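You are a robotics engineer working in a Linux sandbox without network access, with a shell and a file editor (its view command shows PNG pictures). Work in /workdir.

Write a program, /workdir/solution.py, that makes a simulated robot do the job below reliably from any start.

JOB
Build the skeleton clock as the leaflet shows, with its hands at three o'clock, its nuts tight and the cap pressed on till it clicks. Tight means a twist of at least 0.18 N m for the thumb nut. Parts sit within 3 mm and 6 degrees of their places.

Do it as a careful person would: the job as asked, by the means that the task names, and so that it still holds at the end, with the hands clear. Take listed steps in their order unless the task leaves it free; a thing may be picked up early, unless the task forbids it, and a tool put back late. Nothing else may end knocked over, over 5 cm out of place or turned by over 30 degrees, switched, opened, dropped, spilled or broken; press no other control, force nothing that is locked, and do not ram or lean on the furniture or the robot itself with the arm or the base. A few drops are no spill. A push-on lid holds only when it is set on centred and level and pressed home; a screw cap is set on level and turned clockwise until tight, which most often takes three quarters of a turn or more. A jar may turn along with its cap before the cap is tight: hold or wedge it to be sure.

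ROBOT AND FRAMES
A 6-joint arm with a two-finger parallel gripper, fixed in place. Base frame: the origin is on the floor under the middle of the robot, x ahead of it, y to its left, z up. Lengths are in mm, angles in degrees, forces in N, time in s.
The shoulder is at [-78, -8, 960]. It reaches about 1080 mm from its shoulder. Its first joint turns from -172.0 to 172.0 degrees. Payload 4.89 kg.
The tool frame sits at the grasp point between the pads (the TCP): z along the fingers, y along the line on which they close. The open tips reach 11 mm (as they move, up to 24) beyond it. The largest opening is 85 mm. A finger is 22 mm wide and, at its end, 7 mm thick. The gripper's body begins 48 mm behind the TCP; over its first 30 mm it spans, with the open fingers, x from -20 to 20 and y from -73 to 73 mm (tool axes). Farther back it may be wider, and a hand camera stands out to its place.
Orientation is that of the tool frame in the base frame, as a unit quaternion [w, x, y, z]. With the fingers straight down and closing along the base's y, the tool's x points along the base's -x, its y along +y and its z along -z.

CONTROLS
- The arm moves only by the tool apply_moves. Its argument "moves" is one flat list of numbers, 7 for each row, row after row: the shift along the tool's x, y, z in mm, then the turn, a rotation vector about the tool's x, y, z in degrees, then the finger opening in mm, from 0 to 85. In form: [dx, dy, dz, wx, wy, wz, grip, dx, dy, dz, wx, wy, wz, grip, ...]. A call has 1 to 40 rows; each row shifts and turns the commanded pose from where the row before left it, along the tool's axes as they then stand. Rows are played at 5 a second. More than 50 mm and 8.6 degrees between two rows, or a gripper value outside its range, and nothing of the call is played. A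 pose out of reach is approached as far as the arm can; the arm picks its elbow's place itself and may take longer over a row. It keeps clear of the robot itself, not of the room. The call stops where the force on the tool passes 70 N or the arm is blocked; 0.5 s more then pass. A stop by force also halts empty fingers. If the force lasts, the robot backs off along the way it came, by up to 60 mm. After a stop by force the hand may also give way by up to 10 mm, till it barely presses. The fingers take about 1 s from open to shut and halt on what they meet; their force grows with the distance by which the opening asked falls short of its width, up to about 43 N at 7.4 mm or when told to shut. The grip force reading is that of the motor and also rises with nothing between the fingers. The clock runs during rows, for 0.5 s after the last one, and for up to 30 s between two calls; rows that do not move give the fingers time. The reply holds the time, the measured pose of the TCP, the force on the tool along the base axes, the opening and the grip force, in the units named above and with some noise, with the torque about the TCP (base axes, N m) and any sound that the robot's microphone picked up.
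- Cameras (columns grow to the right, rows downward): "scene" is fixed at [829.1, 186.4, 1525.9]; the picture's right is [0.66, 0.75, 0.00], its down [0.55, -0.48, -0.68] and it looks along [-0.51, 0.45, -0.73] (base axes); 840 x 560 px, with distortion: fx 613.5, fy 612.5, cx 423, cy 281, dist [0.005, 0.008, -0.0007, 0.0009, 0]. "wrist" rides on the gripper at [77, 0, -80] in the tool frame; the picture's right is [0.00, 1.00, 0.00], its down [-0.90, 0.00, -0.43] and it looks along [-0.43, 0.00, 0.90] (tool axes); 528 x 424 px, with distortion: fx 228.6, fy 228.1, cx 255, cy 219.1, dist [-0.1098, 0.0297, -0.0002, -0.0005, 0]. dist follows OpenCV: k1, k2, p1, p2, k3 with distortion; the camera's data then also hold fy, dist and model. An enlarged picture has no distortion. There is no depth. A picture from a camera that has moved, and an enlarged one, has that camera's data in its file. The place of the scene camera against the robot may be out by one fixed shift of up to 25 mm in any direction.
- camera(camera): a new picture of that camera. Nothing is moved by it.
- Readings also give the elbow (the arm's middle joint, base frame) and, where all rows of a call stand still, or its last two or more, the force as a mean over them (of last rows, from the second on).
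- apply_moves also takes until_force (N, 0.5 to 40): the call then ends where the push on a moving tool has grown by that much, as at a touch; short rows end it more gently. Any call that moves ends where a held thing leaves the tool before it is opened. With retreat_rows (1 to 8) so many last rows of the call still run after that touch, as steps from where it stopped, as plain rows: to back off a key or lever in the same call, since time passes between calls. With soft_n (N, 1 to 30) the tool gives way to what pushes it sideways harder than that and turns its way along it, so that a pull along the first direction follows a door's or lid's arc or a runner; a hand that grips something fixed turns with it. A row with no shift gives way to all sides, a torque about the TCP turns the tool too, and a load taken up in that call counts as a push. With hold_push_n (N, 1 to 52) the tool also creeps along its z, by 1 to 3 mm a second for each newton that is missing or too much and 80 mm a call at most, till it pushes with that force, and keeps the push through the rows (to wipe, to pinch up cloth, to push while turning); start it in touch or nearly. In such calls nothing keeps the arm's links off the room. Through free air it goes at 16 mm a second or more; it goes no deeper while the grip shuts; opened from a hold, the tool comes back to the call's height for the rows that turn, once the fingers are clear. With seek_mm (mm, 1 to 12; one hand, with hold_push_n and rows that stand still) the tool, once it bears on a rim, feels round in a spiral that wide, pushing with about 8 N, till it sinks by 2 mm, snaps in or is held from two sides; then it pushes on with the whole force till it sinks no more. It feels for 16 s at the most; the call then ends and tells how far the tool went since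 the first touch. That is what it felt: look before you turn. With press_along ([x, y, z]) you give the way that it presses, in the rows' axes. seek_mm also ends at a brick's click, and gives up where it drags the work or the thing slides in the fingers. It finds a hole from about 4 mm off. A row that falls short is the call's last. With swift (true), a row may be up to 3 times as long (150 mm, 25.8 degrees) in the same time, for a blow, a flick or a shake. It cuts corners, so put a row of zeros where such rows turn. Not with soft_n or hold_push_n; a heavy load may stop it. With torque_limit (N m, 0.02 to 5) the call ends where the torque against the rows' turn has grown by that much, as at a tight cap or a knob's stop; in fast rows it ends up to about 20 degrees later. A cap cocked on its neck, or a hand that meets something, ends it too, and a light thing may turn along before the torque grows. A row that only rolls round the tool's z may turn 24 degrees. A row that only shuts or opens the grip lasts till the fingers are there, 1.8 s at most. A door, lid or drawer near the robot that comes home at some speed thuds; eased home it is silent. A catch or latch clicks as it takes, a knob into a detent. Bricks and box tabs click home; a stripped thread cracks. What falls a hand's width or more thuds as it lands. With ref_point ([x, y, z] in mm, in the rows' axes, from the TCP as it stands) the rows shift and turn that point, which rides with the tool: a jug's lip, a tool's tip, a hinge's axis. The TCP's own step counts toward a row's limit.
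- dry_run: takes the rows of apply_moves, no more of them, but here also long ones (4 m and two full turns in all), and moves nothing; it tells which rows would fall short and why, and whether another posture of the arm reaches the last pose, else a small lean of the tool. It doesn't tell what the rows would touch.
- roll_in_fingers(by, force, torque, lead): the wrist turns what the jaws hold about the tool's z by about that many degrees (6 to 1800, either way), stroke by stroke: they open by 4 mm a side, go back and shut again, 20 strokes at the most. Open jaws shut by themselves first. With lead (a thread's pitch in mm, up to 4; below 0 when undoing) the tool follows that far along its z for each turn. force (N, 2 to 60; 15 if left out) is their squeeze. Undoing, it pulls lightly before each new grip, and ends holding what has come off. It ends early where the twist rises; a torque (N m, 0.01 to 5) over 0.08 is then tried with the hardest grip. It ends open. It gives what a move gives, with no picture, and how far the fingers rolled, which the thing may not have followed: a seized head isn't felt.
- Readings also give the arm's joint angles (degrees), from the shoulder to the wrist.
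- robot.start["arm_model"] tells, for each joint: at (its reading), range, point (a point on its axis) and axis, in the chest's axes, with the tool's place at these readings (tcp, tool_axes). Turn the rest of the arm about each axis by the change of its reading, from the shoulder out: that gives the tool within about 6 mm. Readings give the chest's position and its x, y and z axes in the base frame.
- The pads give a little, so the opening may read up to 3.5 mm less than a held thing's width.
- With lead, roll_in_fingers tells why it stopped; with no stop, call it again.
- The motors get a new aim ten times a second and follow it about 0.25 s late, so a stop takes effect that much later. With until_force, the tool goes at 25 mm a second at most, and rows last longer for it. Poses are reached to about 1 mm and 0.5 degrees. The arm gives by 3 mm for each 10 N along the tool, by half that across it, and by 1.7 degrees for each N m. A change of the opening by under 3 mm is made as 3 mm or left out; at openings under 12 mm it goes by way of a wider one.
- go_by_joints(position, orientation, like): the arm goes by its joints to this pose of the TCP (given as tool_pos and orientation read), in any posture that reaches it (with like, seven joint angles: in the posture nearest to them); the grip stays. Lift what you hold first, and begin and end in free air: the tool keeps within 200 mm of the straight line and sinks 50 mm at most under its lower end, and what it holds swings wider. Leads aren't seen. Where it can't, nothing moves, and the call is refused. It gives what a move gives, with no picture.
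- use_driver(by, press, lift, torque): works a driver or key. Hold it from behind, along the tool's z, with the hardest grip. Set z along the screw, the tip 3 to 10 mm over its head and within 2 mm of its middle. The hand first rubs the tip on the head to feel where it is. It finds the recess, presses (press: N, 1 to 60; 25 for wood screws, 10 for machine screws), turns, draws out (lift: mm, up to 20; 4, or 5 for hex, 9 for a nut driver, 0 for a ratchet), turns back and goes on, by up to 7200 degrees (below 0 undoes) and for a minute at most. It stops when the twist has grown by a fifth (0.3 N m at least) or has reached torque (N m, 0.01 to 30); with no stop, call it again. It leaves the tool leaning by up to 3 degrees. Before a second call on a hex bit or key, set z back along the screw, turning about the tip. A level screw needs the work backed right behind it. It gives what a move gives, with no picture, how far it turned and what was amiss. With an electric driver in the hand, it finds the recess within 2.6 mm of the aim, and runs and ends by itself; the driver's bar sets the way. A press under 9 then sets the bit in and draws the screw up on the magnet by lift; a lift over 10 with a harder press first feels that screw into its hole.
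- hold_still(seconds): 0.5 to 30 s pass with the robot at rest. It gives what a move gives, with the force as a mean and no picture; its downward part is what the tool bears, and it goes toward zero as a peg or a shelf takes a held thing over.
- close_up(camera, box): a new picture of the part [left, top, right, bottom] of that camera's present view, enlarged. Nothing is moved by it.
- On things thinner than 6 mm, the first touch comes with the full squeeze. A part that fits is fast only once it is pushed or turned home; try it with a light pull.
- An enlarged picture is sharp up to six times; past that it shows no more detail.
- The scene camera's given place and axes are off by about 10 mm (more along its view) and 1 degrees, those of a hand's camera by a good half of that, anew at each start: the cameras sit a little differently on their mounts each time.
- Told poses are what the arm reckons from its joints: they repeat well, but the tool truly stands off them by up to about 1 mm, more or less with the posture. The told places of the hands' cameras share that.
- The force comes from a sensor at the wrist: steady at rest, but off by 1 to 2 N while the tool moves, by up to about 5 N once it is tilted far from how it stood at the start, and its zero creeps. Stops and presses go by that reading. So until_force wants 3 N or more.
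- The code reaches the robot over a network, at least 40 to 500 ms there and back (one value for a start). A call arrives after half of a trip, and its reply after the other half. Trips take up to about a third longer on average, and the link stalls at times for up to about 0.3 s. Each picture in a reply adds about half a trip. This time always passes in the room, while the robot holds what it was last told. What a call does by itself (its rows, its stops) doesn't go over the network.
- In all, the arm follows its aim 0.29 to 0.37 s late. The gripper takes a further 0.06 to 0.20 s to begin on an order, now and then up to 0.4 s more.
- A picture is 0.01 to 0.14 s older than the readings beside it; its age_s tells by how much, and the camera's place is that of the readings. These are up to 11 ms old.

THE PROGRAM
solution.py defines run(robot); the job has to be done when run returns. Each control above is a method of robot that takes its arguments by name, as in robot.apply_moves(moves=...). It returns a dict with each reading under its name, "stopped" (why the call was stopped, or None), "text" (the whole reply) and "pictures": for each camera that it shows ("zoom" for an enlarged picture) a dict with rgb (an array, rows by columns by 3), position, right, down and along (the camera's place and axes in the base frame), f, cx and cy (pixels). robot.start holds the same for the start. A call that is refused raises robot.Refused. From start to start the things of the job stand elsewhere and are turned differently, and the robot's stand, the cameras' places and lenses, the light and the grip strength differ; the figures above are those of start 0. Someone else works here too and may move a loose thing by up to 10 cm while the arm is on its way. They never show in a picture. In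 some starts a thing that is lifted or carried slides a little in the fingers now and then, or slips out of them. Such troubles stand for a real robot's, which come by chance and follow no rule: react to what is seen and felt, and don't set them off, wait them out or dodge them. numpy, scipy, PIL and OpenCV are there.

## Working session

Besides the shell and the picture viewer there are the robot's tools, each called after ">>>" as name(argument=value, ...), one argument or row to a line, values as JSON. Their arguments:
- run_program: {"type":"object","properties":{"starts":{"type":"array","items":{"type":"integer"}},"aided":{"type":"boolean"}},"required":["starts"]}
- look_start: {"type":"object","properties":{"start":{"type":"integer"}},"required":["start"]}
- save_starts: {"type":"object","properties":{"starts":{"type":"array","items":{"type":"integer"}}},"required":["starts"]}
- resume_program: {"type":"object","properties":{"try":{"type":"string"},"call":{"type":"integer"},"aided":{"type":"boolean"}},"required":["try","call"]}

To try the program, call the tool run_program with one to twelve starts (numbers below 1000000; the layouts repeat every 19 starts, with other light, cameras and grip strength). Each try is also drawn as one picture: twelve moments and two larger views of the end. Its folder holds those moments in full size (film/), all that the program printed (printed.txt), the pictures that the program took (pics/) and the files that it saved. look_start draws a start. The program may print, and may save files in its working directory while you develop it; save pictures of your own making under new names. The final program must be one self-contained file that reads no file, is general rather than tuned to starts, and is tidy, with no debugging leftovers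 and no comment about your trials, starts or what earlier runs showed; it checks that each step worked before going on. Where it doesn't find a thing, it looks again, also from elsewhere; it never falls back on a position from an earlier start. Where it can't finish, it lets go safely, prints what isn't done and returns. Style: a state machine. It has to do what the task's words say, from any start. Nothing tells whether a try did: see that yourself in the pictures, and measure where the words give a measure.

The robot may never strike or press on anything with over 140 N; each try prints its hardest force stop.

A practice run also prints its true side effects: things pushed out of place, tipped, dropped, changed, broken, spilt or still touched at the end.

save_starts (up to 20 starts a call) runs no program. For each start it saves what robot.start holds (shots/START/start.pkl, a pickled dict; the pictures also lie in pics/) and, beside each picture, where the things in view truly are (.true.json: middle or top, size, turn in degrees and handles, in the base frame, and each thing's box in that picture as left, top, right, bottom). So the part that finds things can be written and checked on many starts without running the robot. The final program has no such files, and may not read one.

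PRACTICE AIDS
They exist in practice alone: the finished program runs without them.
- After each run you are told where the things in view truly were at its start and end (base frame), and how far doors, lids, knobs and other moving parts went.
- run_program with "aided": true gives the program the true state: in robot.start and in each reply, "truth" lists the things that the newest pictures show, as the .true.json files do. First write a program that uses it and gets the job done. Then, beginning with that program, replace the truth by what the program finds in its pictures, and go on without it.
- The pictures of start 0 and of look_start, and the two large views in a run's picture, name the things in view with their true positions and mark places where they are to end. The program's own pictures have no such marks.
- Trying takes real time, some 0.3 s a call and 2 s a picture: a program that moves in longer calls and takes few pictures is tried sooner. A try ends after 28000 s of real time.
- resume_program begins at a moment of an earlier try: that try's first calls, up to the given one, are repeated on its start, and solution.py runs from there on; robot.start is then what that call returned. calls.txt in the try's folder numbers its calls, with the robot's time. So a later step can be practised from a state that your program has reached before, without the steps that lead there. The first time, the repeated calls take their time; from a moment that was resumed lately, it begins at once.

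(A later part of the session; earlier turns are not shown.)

>>> run_program(
  starts=[0,1,2,3,4,5,6,7,8,9,10,11],
  aided=true,
)

```text
start 0: the program crashed; ended at 16 s after 13 calls; force stops 0; side effects: none; picture: runs/007_start0/film.png
truly, at the start (base frame, mm): clock backboard middle [372.0, 747.0, 790.0], turned -5.0 degrees; copper gear middle [179.0, 698.0, 748.0], turned 32.0 degrees; steel gear middle [150.0, 780.0, 765.0], turned -133.0 degrees; brass gear middle [168.0, 870.0, 755.0], turned -65.0 degrees; steel bridge middle [618.0, 791.0, 755.0], turned -24.0 degrees; clock dial middle [594.0, 505.0, 752.0], turned 168.0 degrees; hour hand middle [275.0, 554.0, 745.0], turned 110.0 degrees; minute hand middle [173.0, 570.0, 745.0], turned 179.0 degrees; clock bell middle [45.0, 670.0, 750.0], turned -22.0 degrees; thumb nut middle [496.0, 573.0, 747.0], turned -10.0 degrees; thumb nut middle [620.0, 530.0, 748.0], turned -24.0 degrees; thumb nut middle [613.0, 645.0, 747.0], turned -91.0 degrees; brass cap middle [118.0, 708.0, 747.0], turned 170.0 degrees
truly, at the end (base frame, mm): clock backboard middle [372.0, 747.0, 790.0], turned -5.0 degrees; copper gear middle [179.0, 698.0, 748.0], turned 32.0 degrees; steel gear middle [150.0, 780.0, 765.0], turned -133.0 degrees; brass gear middle [168.0, 870.0, 755.0], turned -65.0 degrees; steel bridge middle [618.0, 791.0, 755.0], turned -24.0 degrees; clock dial middle [594.0, 505.0, 752.0], turned 168.0 degrees; hour hand middle [275.0, 554.0, 745.0], turned 110.0 degrees; minute hand middle [173.0, 570.0, 745.0], turned 179.0 degrees; clock bell middle [45.0, 670.0, 750.0], turned -22.0 degrees; thumb nut middle [496.0, 573.0, 747.0], turned -10.0 degrees; thumb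 nut middle [620.0, 530.0, 748.0], turned -24.0 degrees; thumb nut middle [613.0, 645.0, 747.0], turned -91.0 degrees; brass cap middle [118.0, 708.0, 747.0], turned 170.0 degrees; peg board middle [117.0, 780.0, 752.0], turned 0.0 degrees
Traceback (most recent call last):
  File "solution.py", line 87, in run
    a.go(cpos-R@CAM,R,wait=1)
    ~~~~^^^^^^^^^^^^^^^^^^^^^
  File "solution.py", line 49, in go
    rows=s.rows(p,s.R if R is None else R,grip,step,turn)
  File "solution.py", line 28, in rows
    assert abs(b)<173 and ik(p,R)[0]<815,ik(p,R)
           ^^^^^^^^^^^^^^^^^^^^^^^^^^^^^
AssertionError: (822.2781144717853, -8.89773209096284)

start 1: the program crashed; ended at 15 s after 13 calls; force stops 0; side effects: none; picture: runs/007_start1/film.png
truly, at the start (base frame, mm): clock backboard middle [740.0, 366.0, 790.0], turned -37.0 degrees; copper gear middle [571.0, 472.0, 748.0], turned 47.0 degrees; steel gear middle [670.0, 532.0, 765.0], turned -128.0 degrees; brass gear middle [638.0, 640.0, 756.0], turned 79.0 degrees; steel bridge middle [877.0, 153.0, 755.0], turned -41.0 degrees; clock dial middle [993.0, 245.0, 757.0], turned -123.0 degrees; hour hand middle [538.0, 394.0, 745.0], turned -95.0 degrees; minute hand middle [503.0, 327.0, 745.0], turned -32.0 degrees; clock bell middle [374.0, 559.0, 750.0], turned -67.0 degrees; thumb nut middle [657.0, 169.0, 747.0], turned 65.0 degrees; thumb nut middle [769.0, 164.0, 747.0], turned 117.0 degrees; thumb nut middle [848.0, 104.0, 747.0], turned 146.0 degrees; brass cap middle [470.0, 539.0, 747.0], turned 78.0 degrees
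truly, at the end (base frame, mm): clock backboard middle [740.0, 366.0, 790.0], turned -37.0 degrees; copper gear middle [571.0, 472.0, 748.0], turned 47.0 degrees; steel gear middle [670.0, 532.0, 765.0], turned -128.0 degrees; brass gear middle [638.0, 640.0, 756.0], turned 79.0 degrees; steel bridge middle [877.0, 153.0, 755.0], turned -41.0 degrees; clock dial middle [993.0, 245.0, 757.0], turned -123.0 degrees; hour hand middle [538.0, 394.0, 745.0], turned -95.0 degrees; minute hand middle [503.0, 327.0, 745.0], turned -32.0 degrees; clock bell middle [374.0, 559.0, 750.0], turned -67.0 degrees; thumb nut middle [657.0, 169.0, 747.0], turned 65.0 degrees; thumb nut middle [769.0, 164.0, 747.0], turned 117.0 degrees; thumb nut middle [848.0, 104.0, 747.0], turned 146.0 degrees; brass cap middle [470.0, 539.0, 747.0], turned 78.0 degrees; peg board middle [585.0, 622.0, 752.0], turned -53.0 degrees
Traceback (most recent call last):
  File "solution.py", line 87, in run
    a.go(cpos-R@CAM,R,wait=1)
    ~~~~^^^^^^^^^^^^^^^^^^^^^
  File "solution.py", line 49, in go
    rows=s.rows(p,s.R if R is None else R,grip,step,turn)
  File "solution.py", line 28, in rows
    assert abs(b)<173 and ik(p,R)[0]<815,ik(p,R)
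           ^^^^^^^^^^^^^^^^^^^^^^^^^^^^^
AssertionError: (822.2781144717852, -8.897732090962835)

start 2: the program crashed; ended at 13 s after 13 calls; force stops 0; side effects: none; picture: runs/007_start2/film.png
truly, at the start (base frame, mm): clock backboard middle [782.0, 322.0, 790.0], turned -40.0 degrees; copper gear middle [499.0, 281.0, 750.0], turned 124.0 degrees; steel gear middle [332.0, 535.0, 751.0], turned 76.0 degrees; brass gear middle [438.0, 636.0, 755.0], turned 63.0 degrees; steel bridge middle [852.0, 66.0, 755.0], turned -34.0 degrees; clock dial middle [928.0, 188.0, 757.0], turned 41.0 degrees; hour hand middle [519.0, 281.0, 745.0], turned 86.0 degrees; minute hand middle [448.0, 482.0, 745.0], turned 155.0 degrees; clock bell middle [396.0, 370.0, 750.0], turned 171.0 degrees; thumb nut middle [682.0, 145.0, 747.0], turned 89.0 degrees; thumb nut middle [764.0, 20.0, 747.0], turned 24.0 degrees; thumb nut middle [944.0, -41.0, 747.0], turned 153.0 degrees; brass cap middle [537.0, 424.0, 747.0], turned -148.0 degrees
truly, at the end (base frame, mm): clock backboard middle [782.0, 322.0, 790.0], turned -40.0 degrees; copper gear middle [499.0, 281.0, 750.0], turned 124.0 degrees; steel gear middle [332.0, 535.0, 751.0], turned 76.0 degrees; brass gear middle [438.0, 636.0, 755.0], turned 63.0 degrees; hour hand middle [519.0, 281.0, 745.0], turned 86.0 degrees; minute hand middle [448.0, 482.0, 745.0], turned 155.0 degrees; clock bell middle [396.0, 370.0, 750.0], turned 171.0 degrees; thumb nut middle [682.0, 145.0, 747.0], turned 89.0 degrees; brass cap middle [537.0, 424.0, 747.0], turned -148.0 degrees; peg board middle [554.0, 557.0, 752.0], turned -38.0 degrees
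Traceback (most recent call last):
  File "solution.py", line 87, in run
    a.go(cpos-R@CAM,R,wait=1)
    ~~~~^^^^^^^^^^^^^^^^^^^^^
  File "solution.py", line 49, in go
    rows=s.rows(p,s.R if R is None else R,grip,step,turn)
  File "solution.py", line 28, in rows
    assert abs(b)<173 and ik(p,R)[0]<815,ik(p,R)
           ^^^^^^^^^^^^^^^^^^^^^^^^^^^^^
AssertionError: (822.2781144717852, -8.897732090962851)

start 3: the program crashed; ended at 11 s after 13 calls; force stops 0; side effects: none; picture: runs/007_start3/film.png
truly, at the start (base frame, mm): clock backboard middle [353.0, 671.0, 790.0], turned 1.0 degrees; copper gear middle [48.0, 560.0, 748.0], turned -27.0 degrees; steel gear middle [188.0, 870.0, 751.0], turned -175.0 degrees; brass gear middle [-18.0, 698.0, 755.0], turned -63.0 degrees; steel bridge middle [670.0, 658.0, 755.0], turned 13.0 degrees; clock dial middle [665.0, 848.0, 758.0], turned -30.0 degrees; hour hand middle [168.0, 677.0, 745.0], turned 49.0 degrees; minute hand middle [176.0, 518.0, 745.0], turned -72.0 degrees; clock bell middle [73.0, 889.0, 750.0], turned 41.0 degrees; thumb nut middle [496.0, 645.0, 747.0], turned -40.0 degrees; thumb nut middle [652.0, 581.0, 747.0], turned 57.0 degrees; thumb nut middle [565.0, 544.0, 747.0], turned 76.0 degrees; brass cap middle [65.0, 718.0, 747.0], turned 19.0 degrees
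truly, at the end (base frame, mm): clock backboard middle [353.0, 671.0, 790.0], turned 1.0 degrees; copper gear middle [48.0, 560.0, 748.0], turned -27.0 degrees; steel gear middle [188.0, 870.0, 751.0], turned -175.0 degrees; brass gear middle [-18.0, 698.0, 755.0], turned -63.0 degrees; steel bridge middle [670.0, 658.0, 755.0], turned 13.0 degrees; clock dial middle [665.0, 848.0, 758.0], turned -30.0 degrees; hour hand middle [168.0, 677.0, 745.0], turned 49.0 degrees; minute hand middle [176.0, 518.0, 745.0], turned -72.0 degrees; clock bell middle [73.0, 889.0, 750.0], turned 41.0 degrees; thumb nut middle [496.0, 645.0, 747.0], turned -40.0 degrees; thumb nut middle [652.0, 581.0, 747.0], turned 57.0 degrees; thumb nut middle [565.0, 544.0, 747.0], turned 76.0 degrees; brass cap middle [65.0, 718.0, 747.0], turned 19.0 degrees; peg board middle [67.0, 780.0, 752.0], turned 0.0 degrees
Traceback (most recent call last):
  File "solution.py", line 87, in run
    a.go(cpos-R@CAM,R,wait=1)
    ~~~~^^^^^^^^^^^^^^^^^^^^^
  File "solution.py", line 49, in go
    rows=s.rows(p,s.R if R is None else R,grip,step,turn)
  File "solution.py", line 28, in rows
    assert abs(b)<173 and ik(p,R)[0]<815,ik(p,R)
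           ^^^^^^^^^^^^^^^^^^^^^^^^^^^^^
AssertionError: (822.2781144717854, -8.89773209096284)

start 4: the program crashed; ended at 10 s after 13 calls; force stops 0; side effects: none; picture: runs/007_start4/film.png
truly, at the start (base frame, mm): clock backboard middle [865.0, 355.0, 790.0], turned -137.0 degrees; copper gear middle [587.0, 198.0, 748.0], turned -8.0 degrees; steel gear middle [533.0, 540.0, 751.0], turned 174.0 degrees; brass gear middle [644.0, 398.0, 755.0], turned 131.0 degrees; steel bridge middle [867.0, 55.0, 755.0], turned -53.0 degrees; clock dial middle [1033.0, 114.0, 759.0], turned -100.0 degrees; hour hand middle [656.0, 240.0, 745.0], turned -45.0 degrees; minute hand middle [462.0, 364.0, 745.0], turned -120.0 degrees; clock bell middle [660.0, 685.0, 750.0], turned -56.0 degrees; thumb nut middle [797.0, 196.0, 747.0], turned -4.0 degrees; thumb nut middle [771.0, 38.0, 747.0], turned -112.0 degrees; thumb nut middle [972.0, -52.0, 747.0], turned 66.0 degrees; brass cap middle [410.0, 498.0, 747.0], turned 83.0 degrees
truly, at the end (base frame, mm): clock backboard middle [865.0, 355.0, 790.0], turned -137.0 degrees; copper gear middle [587.0, 198.0, 748.0], turned -8.0 degrees; steel gear middle [533.0, 540.0, 751.0], turned 174.0 degrees; brass gear middle [644.0, 398.0, 755.0], turned 131.0 degrees; steel bridge middle [867.0, 55.0, 755.0], turned -53.0 degrees; clock dial middle [1033.0, 114.0, 759.0], turned -100.0 degrees; hour hand middle [656.0, 240.0, 745.0], turned -45.0 degrees; minute hand middle [462.0, 364.0, 745.0], turned -120.0 degrees; clock bell middle [660.0, 685.0, 750.0], turned -56.0 degrees; thumb nut middle [797.0, 196.0, 747.0], turned -4.0 degrees; thumb nut middle [771.0, 38.0, 747.0], turned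 -112.0 degrees; thumb nut middle [972.0, -52.0, 747.0], turned 66.0 degrees; brass cap middle [410.0, 498.0, 747.0], turned 83.0 degrees; peg board middle [634.0, 542.0, 752.0], turned -46.0 degrees
Traceback (most recent call last):
  File "solution.py", line 87, in run
    a.go(cpos-R@CAM,R,wait=1)
    ~~~~^^^^^^^^^^^^^^^^^^^^^
  File "solution.py", line 49, in go
    rows=s.rows(p,s.R if R is None else R,grip,step,turn)
  File "solution.py", line 28, in rows
    assert abs(b)<173 and ik(p,R)[0]<815,ik(p,R)
           ^^^^^^^^^^^^^^^^^^^^^^^^^^^^^
AssertionError: (822.2781144717853, -8.897732090962842)

start 5: the program crashed; ended at 14 s after 13 calls; force stops 0; side effects: none; picture: runs/007_start5/film.png
truly, at the start (base frame, mm): clock backboard middle [680.0, 324.0, 790.0], turned 137.0 degrees; copper gear middle [445.0, 693.0, 762.0], turned 95.0 degrees; steel gear middle [434.0, 375.0, 751.0], turned 13.0 degrees; brass gear middle [478.0, 267.0, 755.0], turned -172.0 degrees; steel bridge middle [884.0, 67.0, 755.0], turned -17.0 degrees; clock dial middle [1018.0, 171.0, 755.0], turned 153.0 degrees; hour hand middle [463.0, 382.0, 745.0], turned 31.0 degrees; minute hand middle [499.0, 420.0, 745.0], turned 16.0 degrees; clock bell middle [413.0, 553.0, 750.0], turned -2.0 degrees; thumb nut middle [724.0, 114.0, 747.0], turned -148.0 degrees; thumb nut middle [714.0, 41.0, 747.0], turned 100.0 degrees; thumb nut middle [781.0, -37.0, 747.0], turned 149.0 degrees; brass cap middle [352.0, 617.0, 747.0], turned 153.0 degrees
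truly, at the end (base frame, mm): clock backboard middle [680.0, 324.0, 790.0], turned 137.0 degrees; copper gear middle [445.0, 693.0, 762.0], turned 95.0 degrees; steel gear middle [434.0, 375.0, 751.0], turned 13.0 degrees; brass gear middle [478.0, 267.0, 755.0], turned -172.0 degrees; steel bridge middle [884.0, 67.0, 755.0], turned -17.0 degrees; clock dial middle [1018.0, 171.0, 755.0], turned 153.0 degrees; hour hand middle [463.0, 382.0, 745.0], turned 31.0 degrees; minute hand middle [499.0, 420.0, 745.0], turned 16.0 degrees; clock bell middle [413.0, 553.0, 750.0], turned -2.0 degrees; brass cap middle [352.0, 617.0, 747.0], turned 153.0 degrees; peg board middle [523.0, 609.0, 752.0], turned -41.0 degrees
Traceback (most recent call last):
  File "solution.py", line 87, in run
    a.go(cpos-R@CAM,R,wait=1)
    ~~~~^^^^^^^^^^^^^^^^^^^^^
  File "solution.py", line 49, in go
    rows=s.rows(p,s.R if R is None else R,grip,step,turn)
  File "solution.py", line 28, in rows
    assert abs(b)<173 and ik(p,R)[0]<815,ik(p,R)
           ^^^^^^^^^^^^^^^^^^^^^^^^^^^^^
AssertionError: (822.2781144717853, -8.897732090962851)

start 6: the program crashed; ended at 14 s after 13 calls; force stops 0; side effects: none; picture: runs/007_start6/film.png
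truly, at the start (base frame, mm): clock backboard middle [847.0, 324.0, 790.0], turned -127.0 degrees; copper gear middle [488.0, 323.0, 748.0], turned 177.0 degrees; steel gear middle [556.0, 270.0, 751.0], turned -54.0 degrees; brass gear middle [493.0, 482.0, 755.0], turned 22.0 degrees; steel bridge middle [927.0, 33.0, 755.0], turned -42.0 degrees; clock dial middle [1072.0, 88.0, 757.0], turned -30.0 degrees; hour hand middle [652.0, 293.0, 745.0], turned -7.0 degrees; minute hand middle [439.0, 420.0, 745.0], turned 10.0 degrees; clock bell middle [707.0, 566.0, 750.0], turned 28.0 degrees; thumb nut middle [778.0, 93.0, 747.0], turned 40.0 degrees; thumb nut middle [818.0, -47.0, 747.0], turned -123.0 degrees; thumb nut middle [783.0, 157.0, 747.0], turned 13.0 degrees; brass cap middle [443.0, 530.0, 747.0], turned -95.0 degrees
truly, at the end (base frame, mm): clock backboard middle [847.0, 324.0, 790.0], turned -127.0 degrees; copper gear middle [488.0, 323.0, 748.0], turned 177.0 degrees; steel gear middle [556.0, 270.0, 751.0], turned -54.0 degrees; brass gear middle [493.0, 482.0, 755.0], turned 22.0 degrees; steel bridge middle [927.0, 33.0, 755.0], turned -42.0 degrees; clock dial middle [1072.0, 88.0, 757.0], turned -30.0 degrees; hour hand middle [652.0, 293.0, 745.0], turned -7.0 degrees; minute hand middle [439.0, 420.0, 745.0], turned 10.0 degrees; clock bell middle [707.0, 566.0, 750.0], turned 28.0 degrees; thumb nut middle [778.0, 93.0, 747.0], turned 40.0 degrees; thumb nut middle [818.0, -47.0, 747.0], turned -123.0 degrees; thumb nut middle [783.0, 157.0, 747.0], turned 13.0 degrees; brass cap middle [443.0, 530.0, 747.0], turned -95.0 degrees; peg board middle [558.0, 516.0, 752.0], turned -46.0 degrees
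Traceback (most recent call last):
  File "solution.py", line 87, in run
    a.go(cpos-R@CAM,R,wait=1)
    ~~~~^^^^^^^^^^^^^^^^^^^^^
  File "solution.py", line 49, in go
    rows=s.rows(p,s.R if R is None else R,grip,step,turn)
  File "solution.py", line 28, in rows
    assert abs(b)<173 and ik(p,R)[0]<815,ik(p,R)
           ^^^^^^^^^^^^^^^^^^^^^^^^^^^^^
AssertionError: (822.2781144717852, -8.897732090962853)

start 7: the program crashed; ended at 11 s after 13 calls; force stops 0; side effects: none; picture: runs/007_start7/film.png
truly, at the start (base frame, mm): clock backboard middle [360.0, 737.0, 790.0], turned -7.0 degrees; copper gear middle [145.0, 600.0, 748.0], turned -110.0 degrees; steel gear middle [62.0, 546.0, 751.0], turned -31.0 degrees; brass gear middle [136.0, 797.0, 769.0], turned -82.0 degrees; steel bridge middle [591.0, 608.0, 755.0], turned -17.0 degrees; clock dial middle [599.0, 744.0, 758.0], turned 71.0 degrees; hour hand middle [148.0, 679.0, 745.0], turned -25.0 degrees; minute hand middle [60.0, 681.0, 745.0], turned 162.0 degrees; clock bell middle [-139.0, 732.0, 750.0], turned 124.0 degrees; thumb nut middle [386.0, 561.0, 747.0], turned 170.0 degrees; thumb nut middle [562.0, 518.0, 747.0], turned -66.0 degrees; thumb nut middle [722.0, 627.0, 747.0], turned -176.0 degrees; brass cap middle [34.0, 565.0, 747.0], turned 154.0 degrees
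truly, at the end (base frame, mm): clock backboard middle [360.0, 737.0, 790.0], turned -7.0 degrees; copper gear middle [145.0, 600.0, 748.0], turned -110.0 degrees; steel gear middle [62.0, 546.0, 751.0], turned -31.0 degrees; brass gear middle [136.0, 797.0, 769.0], turned -82.0 degrees; steel bridge middle [591.0, 608.0, 755.0], turned -17.0 degrees; clock dial middle [599.0, 744.0, 758.0], turned 71.0 degrees; hour hand middle [148.0, 679.0, 745.0], turned -25.0 degrees; minute hand middle [60.0, 681.0, 745.0], turned 162.0 degrees; clock bell middle [-139.0, 732.0, 750.0], turned 124.0 degrees; thumb nut middle [386.0, 561.0, 747.0], turned 170.0 degrees; thumb nut middle [562.0, 518.0, 747.0], turned -66.0 degrees; thumb nut middle [722.0, 627.0, 747.0], turned -176.0 degrees; brass cap middle [34.0, 565.0, 747.0], turned 154.0 degrees; peg board middle [83.0, 810.0, 752.0], turned 10.0 degrees
Traceback (most recent call last):
  File "solution.py", line 87, in run
    a.go(cpos-R@CAM,R,wait=1)
    ~~~~^^^^^^^^^^^^^^^^^^^^^
  File "solution.py", line 49, in go
    rows=s.rows(p,s.R if R is None else R,grip,step,turn)
  File "solution.py", line 28, in rows
    assert abs(b)<173 and ik(p,R)[0]<815,ik(p,R)
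           ^^^^^^^^^^^^^^^^^^^^^^^^^^^^^
AssertionError: (822.2781144717853, -8.89773209096284)

start 8: the program crashed; ended at 14 s after 13 calls; force stops 0; side effects: none; picture: runs/007_start8/film.png
truly, at the start (base frame, mm): clock backboard middle [761.0, 432.0, 790.0], turned -48.0 degrees; copper gear middle [543.0, 550.0, 749.0], turned 85.0 degrees; steel gear middle [552.0, 787.0, 753.0], turned -157.0 degrees; brass gear middle [653.0, 642.0, 755.0], turned -56.0 degrees; steel bridge middle [933.0, 210.0, 755.0], turned -43.0 degrees; clock dial middle [1004.0, 394.0, 752.0], turned -133.0 degrees; hour hand middle [638.0, 529.0, 745.0], turned -36.0 degrees; minute hand middle [566.0, 553.0, 745.0], turned 5.0 degrees; clock bell middle [462.0, 676.0, 750.0], turned 70.0 degrees; thumb nut middle [799.0, 240.0, 747.0], turned -56.0 degrees; thumb nut middle [881.0, 185.0, 747.0], turned -6.0 degrees; thumb nut middle [965.0, 79.0, 747.0], turned -95.0 degrees; brass cap middle [477.0, 600.0, 747.0], turned -162.0 degrees
truly, at the end (base frame, mm): clock backboard middle [761.0, 432.0, 790.0], turned -48.0 degrees; copper gear middle [543.0, 550.0, 749.0], turned 85.0 degrees; steel gear middle [552.0, 787.0, 753.0], turned -157.0 degrees; brass gear middle [653.0, 642.0, 755.0], turned -56.0 degrees; steel bridge middle [933.0, 210.0, 755.0], turned -43.0 degrees; clock dial middle [1004.0, 394.0, 752.0], turned -133.0 degrees; hour hand middle [638.0, 529.0, 745.0], turned -36.0 degrees; minute hand middle [566.0, 553.0, 745.0], turned 5.0 degrees; clock bell middle [462.0, 676.0, 750.0], turned 70.0 degrees; thumb nut middle [799.0, 240.0, 747.0], turned -56.0 degrees; thumb nut middle [881.0, 185.0, 747.0], turned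 -6.0 degrees; thumb nut middle [965.0, 79.0, 747.0], turned -95.0 degrees; brass cap middle [477.0, 600.0, 747.0], turned -162.0 degrees; peg board middle [681.0, 710.0, 752.0], turned -32.0 degrees
Traceback (most recent call last):
  File "solution.py", line 87, in run
    a.go(cpos-R@CAM,R,wait=1)
    ~~~~^^^^^^^^^^^^^^^^^^^^^
  File "solution.py", line 49, in go
    rows=s.rows(p,s.R if R is None else R,grip,step,turn)
  File "solution.py", line 28, in rows
    assert abs(b)<173 and ik(p,R)[0]<815,ik(p,R)
           ^^^^^^^^^^^^^^^^^^^^^^^^^^^^^
AssertionError: (822.2781144717853, -8.89773209096284)

start 9: the program crashed; ended at 12 s after 13 calls; force stops 0; side effects: none; picture: runs/007_start9/film.png
truly, at the start (base frame, mm): clock backboard middle [730.0, 294.0, 790.0], turned -39.0 degrees; copper gear middle [530.0, 226.0, 748.0], turned 49.0 degrees; steel gear middle [494.0, 599.0, 765.0], turned -42.0 degrees; brass gear middle [389.0, 627.0, 755.0], turned -176.0 degrees; steel bridge middle [824.0, 58.0, 755.0], turned -57.0 degrees; clock dial middle [1010.0, 84.0, 755.0], turned -96.0 degrees; hour hand middle [611.0, 398.0, 745.0], turned -47.0 degrees; minute hand middle [518.0, 337.0, 745.0], turned 55.0 degrees; clock bell middle [516.0, 438.0, 750.0], turned 168.0 degrees; thumb nut middle [620.0, 129.0, 747.0], turned 159.0 degrees; thumb nut middle [796.0, -14.0, 747.0], turned -54.0 degrees; thumb nut middle [872.0, -98.0, 747.0], turned -122.0 degrees; brass cap middle [422.0, 473.0, 747.0], turned 28.0 degrees
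truly, at the end (base frame, mm): clock backboard middle [730.0, 294.0, 790.0], turned -39.0 degrees; copper gear middle [530.0, 226.0, 748.0], turned 49.0 degrees; steel gear middle [494.0, 599.0, 765.0], turned -42.0 degrees; brass gear middle [389.0, 627.0, 755.0], turned -176.0 degrees; steel bridge middle [824.0, 58.0, 755.0], turned -57.0 degrees; clock dial middle [1010.0, 84.0, 755.0], turned -96.0 degrees; hour hand middle [611.0, 398.0, 745.0], turned -47.0 degrees; minute hand middle [518.0, 337.0, 745.0], turned 55.0 degrees; clock bell middle [516.0, 438.0, 750.0], turned 168.0 degrees; thumb nut middle [620.0, 129.0, 747.0], turned 159.0 degrees; thumb nut middle [796.0, -14.0, 747.0], turned -54.0 degrees; thumb nut middle [872.0, -98.0, 747.0], turned -122.0 degrees; brass cap middle [422.0, 473.0, 747.0], turned 28.0 degrees; peg board middle [589.0, 562.0, 752.0], turned -40.0 degrees
Traceback (most recent call last):
  File "solution.py", line 87, in run
    a.go(cpos-R@CAM,R,wait=1)
    ~~~~^^^^^^^^^^^^^^^^^^^^^
  File "solution.py", line 49, in go
    rows=s.rows(p,s.R if R is None else R,grip,step,turn)
  File "solution.py", line 28, in rows
    assert abs(b)<173 and ik(p,R)[0]<815,ik(p,R)
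           ^^^^^^^^^^^^^^^^^^^^^^^^^^^^^
AssertionError: (822.2781144717853, -8.897732090962844)

start 10: the program crashed; ended at 17 s after 13 calls; force stops 0; side effects: none; picture: runs/007_start10/film.png
truly, at the start (base frame, mm): clock backboard middle [819.0, 449.0, 790.0], turned -38.0 degrees; copper gear middle [385.0, 636.0, 748.0], turned 123.0 degrees; steel gear middle [746.0, 631.0, 753.0], turned 116.0 degrees; brass gear middle [586.0, 400.0, 756.0], turned -43.0 degrees; steel bridge middle [950.0, 205.0, 755.0], turned -24.0 degrees; clock dial middle [1039.0, 328.0, 759.0], turned -168.0 degrees; hour hand middle [617.0, 395.0, 745.0], turned 47.0 degrees; minute hand middle [576.0, 603.0, 745.0], turned 106.0 degrees; clock bell middle [472.0, 586.0, 750.0], turned -28.0 degrees; thumb nut middle [769.0, 206.0, 747.0], turned -125.0 degrees; thumb nut middle [880.0, 154.0, 747.0], turned 13.0 degrees; thumb nut middle [809.0, 157.0, 747.0], turned 167.0 degrees; brass cap middle [553.0, 672.0, 747.0], turned -142.0 degrees
truly, at the end (base frame, mm): clock backboard middle [819.0, 449.0, 790.0], turned -38.0 degrees; copper gear middle [385.0, 636.0, 748.0], turned 123.0 degrees; steel gear middle [746.0, 631.0, 753.0], turned 116.0 degrees; brass gear middle [586.0, 400.0, 756.0], turned -43.0 degrees; steel bridge middle [950.0, 205.0, 755.0], turned -24.0 degrees; clock dial middle [1039.0, 328.0, 759.0], turned -168.0 degrees; hour hand middle [617.0, 395.0, 745.0], turned 47.0 degrees; minute hand middle [576.0, 603.0, 745.0], turned 106.0 degrees; clock bell middle [472.0, 586.0, 750.0], turned -28.0 degrees; thumb nut middle [880.0, 154.0, 747.0], turned 13.0 degrees; thumb nut middle [809.0, 157.0, 747.0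], turned 167.0 degrees; brass cap middle [553.0, 672.0, 747.0], turned -142.0 degrees
Traceback (most recent call last):
  File "solution.py", line 87, in run
    a.go(cpos-R@CAM,R,wait=1)
    ~~~~^^^^^^^^^^^^^^^^^^^^^
  File "solution.py", line 49, in go
    rows=s.rows(p,s.R if R is None else R,grip,step,turn)
  File "solution.py", line 28, in rows
    assert abs(b)<173 and ik(p,R)[0]<815,ik(p,R)
           ^^^^^^^^^^^^^^^^^^^^^^^^^^^^^
AssertionError: (822.2781144717852, -8.897732090962842)

start 11: the program crashed; ended at 14 s after 13 calls; force stops 0; side effects: none; picture: runs/007_start11/film.png
truly, at the start (base frame, mm): clock backboard middle [779.0, 385.0, 790.0], turned -53.0 degrees; copper gear middle [503.0, 385.0, 748.0], turned 127.0 degrees; steel gear middle [617.0, 698.0, 751.0], turned -18.0 degrees; brass gear middle [372.0, 481.0, 755.0], turned 65.0 degrees; steel bridge middle [899.0, 95.0, 755.0], turned -45.0 degrees; clock dial middle [990.0, 222.0, 758.0], turned -101.0 degrees; hour hand middle [604.0, 442.0, 745.0], turned 136.0 degrees; minute hand middle [522.0, 451.0, 745.0], turned -52.0 degrees; clock bell middle [454.0, 708.0, 750.0], turned 31.0 degrees; thumb nut middle [721.0, 191.0, 747.0], turned -14.0 degrees; thumb nut middle [804.0, 44.0, 747.0], turned 97.0 degrees; thumb nut middle [923.0, -67.0, 747.0], turned -67.0 degrees; brass cap middle [496.0, 486.0, 747.0], turned -77.0 degrees
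truly, at the end (base frame, mm): clock backboard middle [779.0, 385.0, 790.0], turned -53.0 degrees; copper gear middle [503.0, 385.0, 748.0], turned 127.0 degrees; steel gear middle [617.0, 698.0, 751.0], turned -18.0 degrees; brass gear middle [372.0, 481.0, 755.0], turned 65.0 degrees; steel bridge middle [899.0, 95.0, 755.0], turned -45.0 degrees; clock dial middle [990.0, 222.0, 758.0], turned -101.0 degrees; hour hand middle [604.0, 442.0, 745.0], turned 136.0 degrees; minute hand middle [522.0, 451.0, 745.0], turned -52.0 degrees; clock bell middle [454.0, 708.0, 750.0], turned 31.0 degrees; thumb nut middle [721.0, 191.0, 747.0], turned -14.0 degrees; thumb nut middle [804.0, 44.0, 747.0], turned 97.0 degrees; thumb nut middle [923.0, -67.0, 747.0], turned -67.0 degrees; brass cap middle [496.0, 486.0, 747.0], turned -77.0 degrees; peg board middle [599.0, 575.0, 752.0], turned -45.0 degrees
Traceback (most recent call last):
  File "solution.py", line 87, in run
    a.go(cpos-R@CAM,R,wait=1)
    ~~~~^^^^^^^^^^^^^^^^^^^^^
  File "solution.py", line 49, in go
    rows=s.rows(p,s.R if R is None else R,grip,step,turn)
  File "solution.py", line 28, in rows
    assert abs(b)<173 and ik(p,R)[0]<815,ik(p,R)
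           ^^^^^^^^^^^^^^^^^^^^^^^^^^^^^
AssertionError: (822.2781144717852, -8.897732090962851)
```

```bash
cd /workdir; ls runs; df -h . | tail -1
```

```text
002_start0
003_start0
005_start0
006_start0
007_start0
007_start1
007_start10
007_start11
007_start2
007_start3
007_start4
007_start5
007_start6
007_start7
007_start8
007_start9
/dev/vda        252G  1.7G   80G   3% /
```

```bash
cd /workdir; ls . dev runs; cat dev/base.py; cat dev/e4.py
```

```text
.:
dev
pics
runs
shots
solution.py
start0

dev:
base.py
cal0.py
cal1.py
e1.py
e2.py
e3.py
e4.py
geo.py
geo2.py
geo3.py
mont.py

runs:
002_start0
003_start0
005_start0
006_start0
007_start0
007_start1
007_start10
007_start11
007_start2
007_start3
007_start4
007_start5
007_start6
007_start7
007_start8
007_start9
import numpy as np, cv2, math, pickle, time
from scipy.spatial.transform import Rotation as Rot
def quat_R(q): return Rot.from_quat([q[1],q[2],q[3],q[0]]).as_matrix()
def Rz(a): return Rot.from_euler('z',a,degrees=True).as_matrix()
def Rv(v): return Rot.from_rotvec(np.asarray(v,float),degrees=True).as_matrix()
def rotvec(R): return Rot.from_matrix(R).as_rotvec(degrees=True)
def unit(v): return np.asarray(v,float)/np.linalg.norm(v)
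DOWN=np.diag([-1.,1,-1])
def down(yaw,tilt=0): return Rz(yaw)@Rv([0,-tilt,0])@DOWN
BASE=np.array([60.,0,960])
def wrist_frame(p,z):
    d=p-242.1*z-BASE; q1=math.atan2(d[1],d[0])-math.asin(134.1/np.hypot(d[0],d[1]))
    e=np.array([math.cos(q1),math.sin(q1),0]); n=np.array([-e[1],e[0],0]); u=unit(np.cross(z,n))
    return d,q1,e,n,u
def ik(p,R):
    z=R[:,2]; d,q1,e,n,u=wrist_frame(p,z)
    w=d-100*u; r,h=w@e,w[2]; L=math.hypot(r,h)
    q7=math.degrees(math.atan2(R[:,0]@np.cross(z,-u),R[:,0]@-u))
    return L,q7
def spun(p,z,q7):
    u=wrist_frame(p,z)[4]; return np.stack([-u,np.cross(z,-u),z],1)@Rz(q7)
class Arm:
    def __init__(s,robot):
        s.r=robot; s.last=robot.start; s.grip=85.; s.n=0; s.sync()
    def rows(s,p,R,grip=None,step=45.,turn=7.5):
        if grip is not None: s.grip=grip
        p=np.asarray(p,float); a,b=ik(s.p,s.R)[1],ik(p,R)[1]; w=rotvec(s.R.T@R)
        assert abs(b)<173 and ik(p,R)[0]<815,ik(p,R)
        simple=np.linalg.norm(w)<60 and abs(a-b)<120
        n=max(1,int(math.ceil(max(np.linalg.norm(p-s.p)/step,np.linalg.norm(w)/turn))))
        while True:
            out=[];pc,Rc=s.p,s.R
            for i in range(1,n+1):
                t=i/n; pn=s.p+t*(p-s.p)
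                Rn=s.R@Rv(w*t) if simple else spun(pn,unit(s.R[:,2]*(1-t)+R[:,2]*t),a+t*(b-a))
                out.append(list(Rc.T@(pn-pc))+list(rotvec(Rc.T@Rn))+[s.grip]); pc,Rc=pn,Rn
            if max(np.linalg.norm(r[3:6]) for r in out)<=turn+1e-6: break
            n+=1
        s.p,s.R=p,R
        return out
    def sync(s):
        s.p=np.array(s.last['tool_pos']); s.R=quat_R(s.last['orientation'])
    def play(s,rows,**kw):
        for i in range(0,len(rows),40):
            s.last=s.r.apply_moves(moves=[float(x) for r in rows[i:i+40] for x in r],**kw)
            if s.last['stopped']: print('STOP',s.last['stopped']); s.sync(); break
        return s.last
    def go(s,p,R=None,grip=None,step=45.,turn=7.5,wait=0,**kw):
        rows=s.rows(p,s.R if R is None else R,grip,step,turn)
        return s.play(rows+[[0]*6+[s.grip]]*wait,**kw)
    def zoom(s,cam,box,name=None):
        r=s.r.close_up(camera=cam,box=[float(b) for b in box]); return r['pictures']['zoom']
    def say(s,tag=''):
        l=s.last; print(tag,l['time_s'],'pos',l['tool_pos'],'err',np.round(np.array(l['tool_pos'])-s.p,1),'rot',np.round(rotvec(quat_R(l['orientation'])@s.R.T),1),'F',l['contact_force'],'T',l['ft_torque'],'w',l['grip_width'],l['gripper_force'],l['stopped'],{k:v for k,v in l.items() if k not in KNOWN})
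KNOWN={'stopped','text','time_s','tool_pos','orientation','contact_force','ft_torque','grip_width','gripper_force','joint angles','elbow',"joints allow a turn about the tool's z of",'chest position','chest axes','truth','pictures','arm_model'}
def project(pic,P):
    d=np.atleast_2d(P)-pic['position']; x=d@pic['right']/(d@pic['along']); y=d@pic['down']/(d@pic['along'])
    k=pic.get('dist'); 
    if k is not None:
        r2=x*x+y*y; g=1+k[0]*r2+k[1]*r2*r2
        x,y=x*g+2*k[2]*x*y+k[3]*(r2+2*x*x),y*g+k[2]*(r2+2*y*y)+2*k[3]*x*y
    return np.stack([pic['f']*x+pic['cx'],pic.get('fy',pic['f'])*y+pic['cy']],-1)
CAM=np.array([77.,0,-80]); CAMR=np.array([[0,1,0],[-0.9036,0,-0.4284],[-0.4284,0,0.9036]]).T
def wristpic(a):
    p=np.array(a.last['tool_pos']);R=quat_R(a.last['orientation'])
    C=R@CAMR
    return dict(position=p+R@CAM,right=C[:,0],down=C[:,1],along=C[:,2],f=228.6,fy=228.1,cx=255,cy=219.1,dist=[-0.1098,0.0297,-0.0002,-0.0005,0])
LOG=[]
def log(a,tag,z): LOG.append(dict(tag=tag,pic=z,p=a.last['tool_pos'],q=a.last['orientation'],j=a.last['joint angles'],w=a.last['grip_width'])); return z
def shot(a,P,half,tag):
    w=wristpic(a); uv=project(w,np.asarray(P,float))[0]; d=(np.asarray(P)-w['position'])@w['along']; h=max(half*w['f']/d,33)
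    box=[max(0,uv[0]-h*1.245),max(0,uv[1]-h),min(528,uv[0]+h*1.245),min(424,uv[1]+h)]
    return log(a,tag,a.zoom('wrist',box))
def full(a,tag): return log(a,tag,a.r.camera(camera='wrist')['pictures']['wrist'])
def view(a,P,yaw,h,back=0,tilt=0):
    R=down(yaw,tilt); c=np.asarray(P,float)+[0,0,h]-back*Rz(yaw)[:,0]
    a.go(c-R@CAM,R,wait=2)
def dump(name='log.pkl'): pickle.dump(LOG,open(name,'wb'))
def run(robot):
    a=Arm(robot)
    c=robot.start['pictures']['scene']; P=c['position']+c['along']*(740-c['position'][2])/c['along'][2]
    az0=np.degrees(np.arctan2(P[1],P[0]-60))
    a.go([a.p[0],a.p[1],max(a.p[2],1045)])
    poses=[(570,d) for d in (-33,-11,11,33)]+[(790,d) for d in (34,17,0,-17,-34)]
    for r,d in poses:
        az=az0+d; R=down(az); cpos=np.array([60,0,1120.])+Rz(az)@[r,0,0]
        a.go(cpos-R@CAM,R,wait=1)
        full(a,'wide'); log(a,'tile',a.zoom('wrist',[120,45,390,262]))
    pickle.dump((LOG,{k:v for k,v in robot.start.items() if k!='pictures'}),open('log.pkl','wb'))
```

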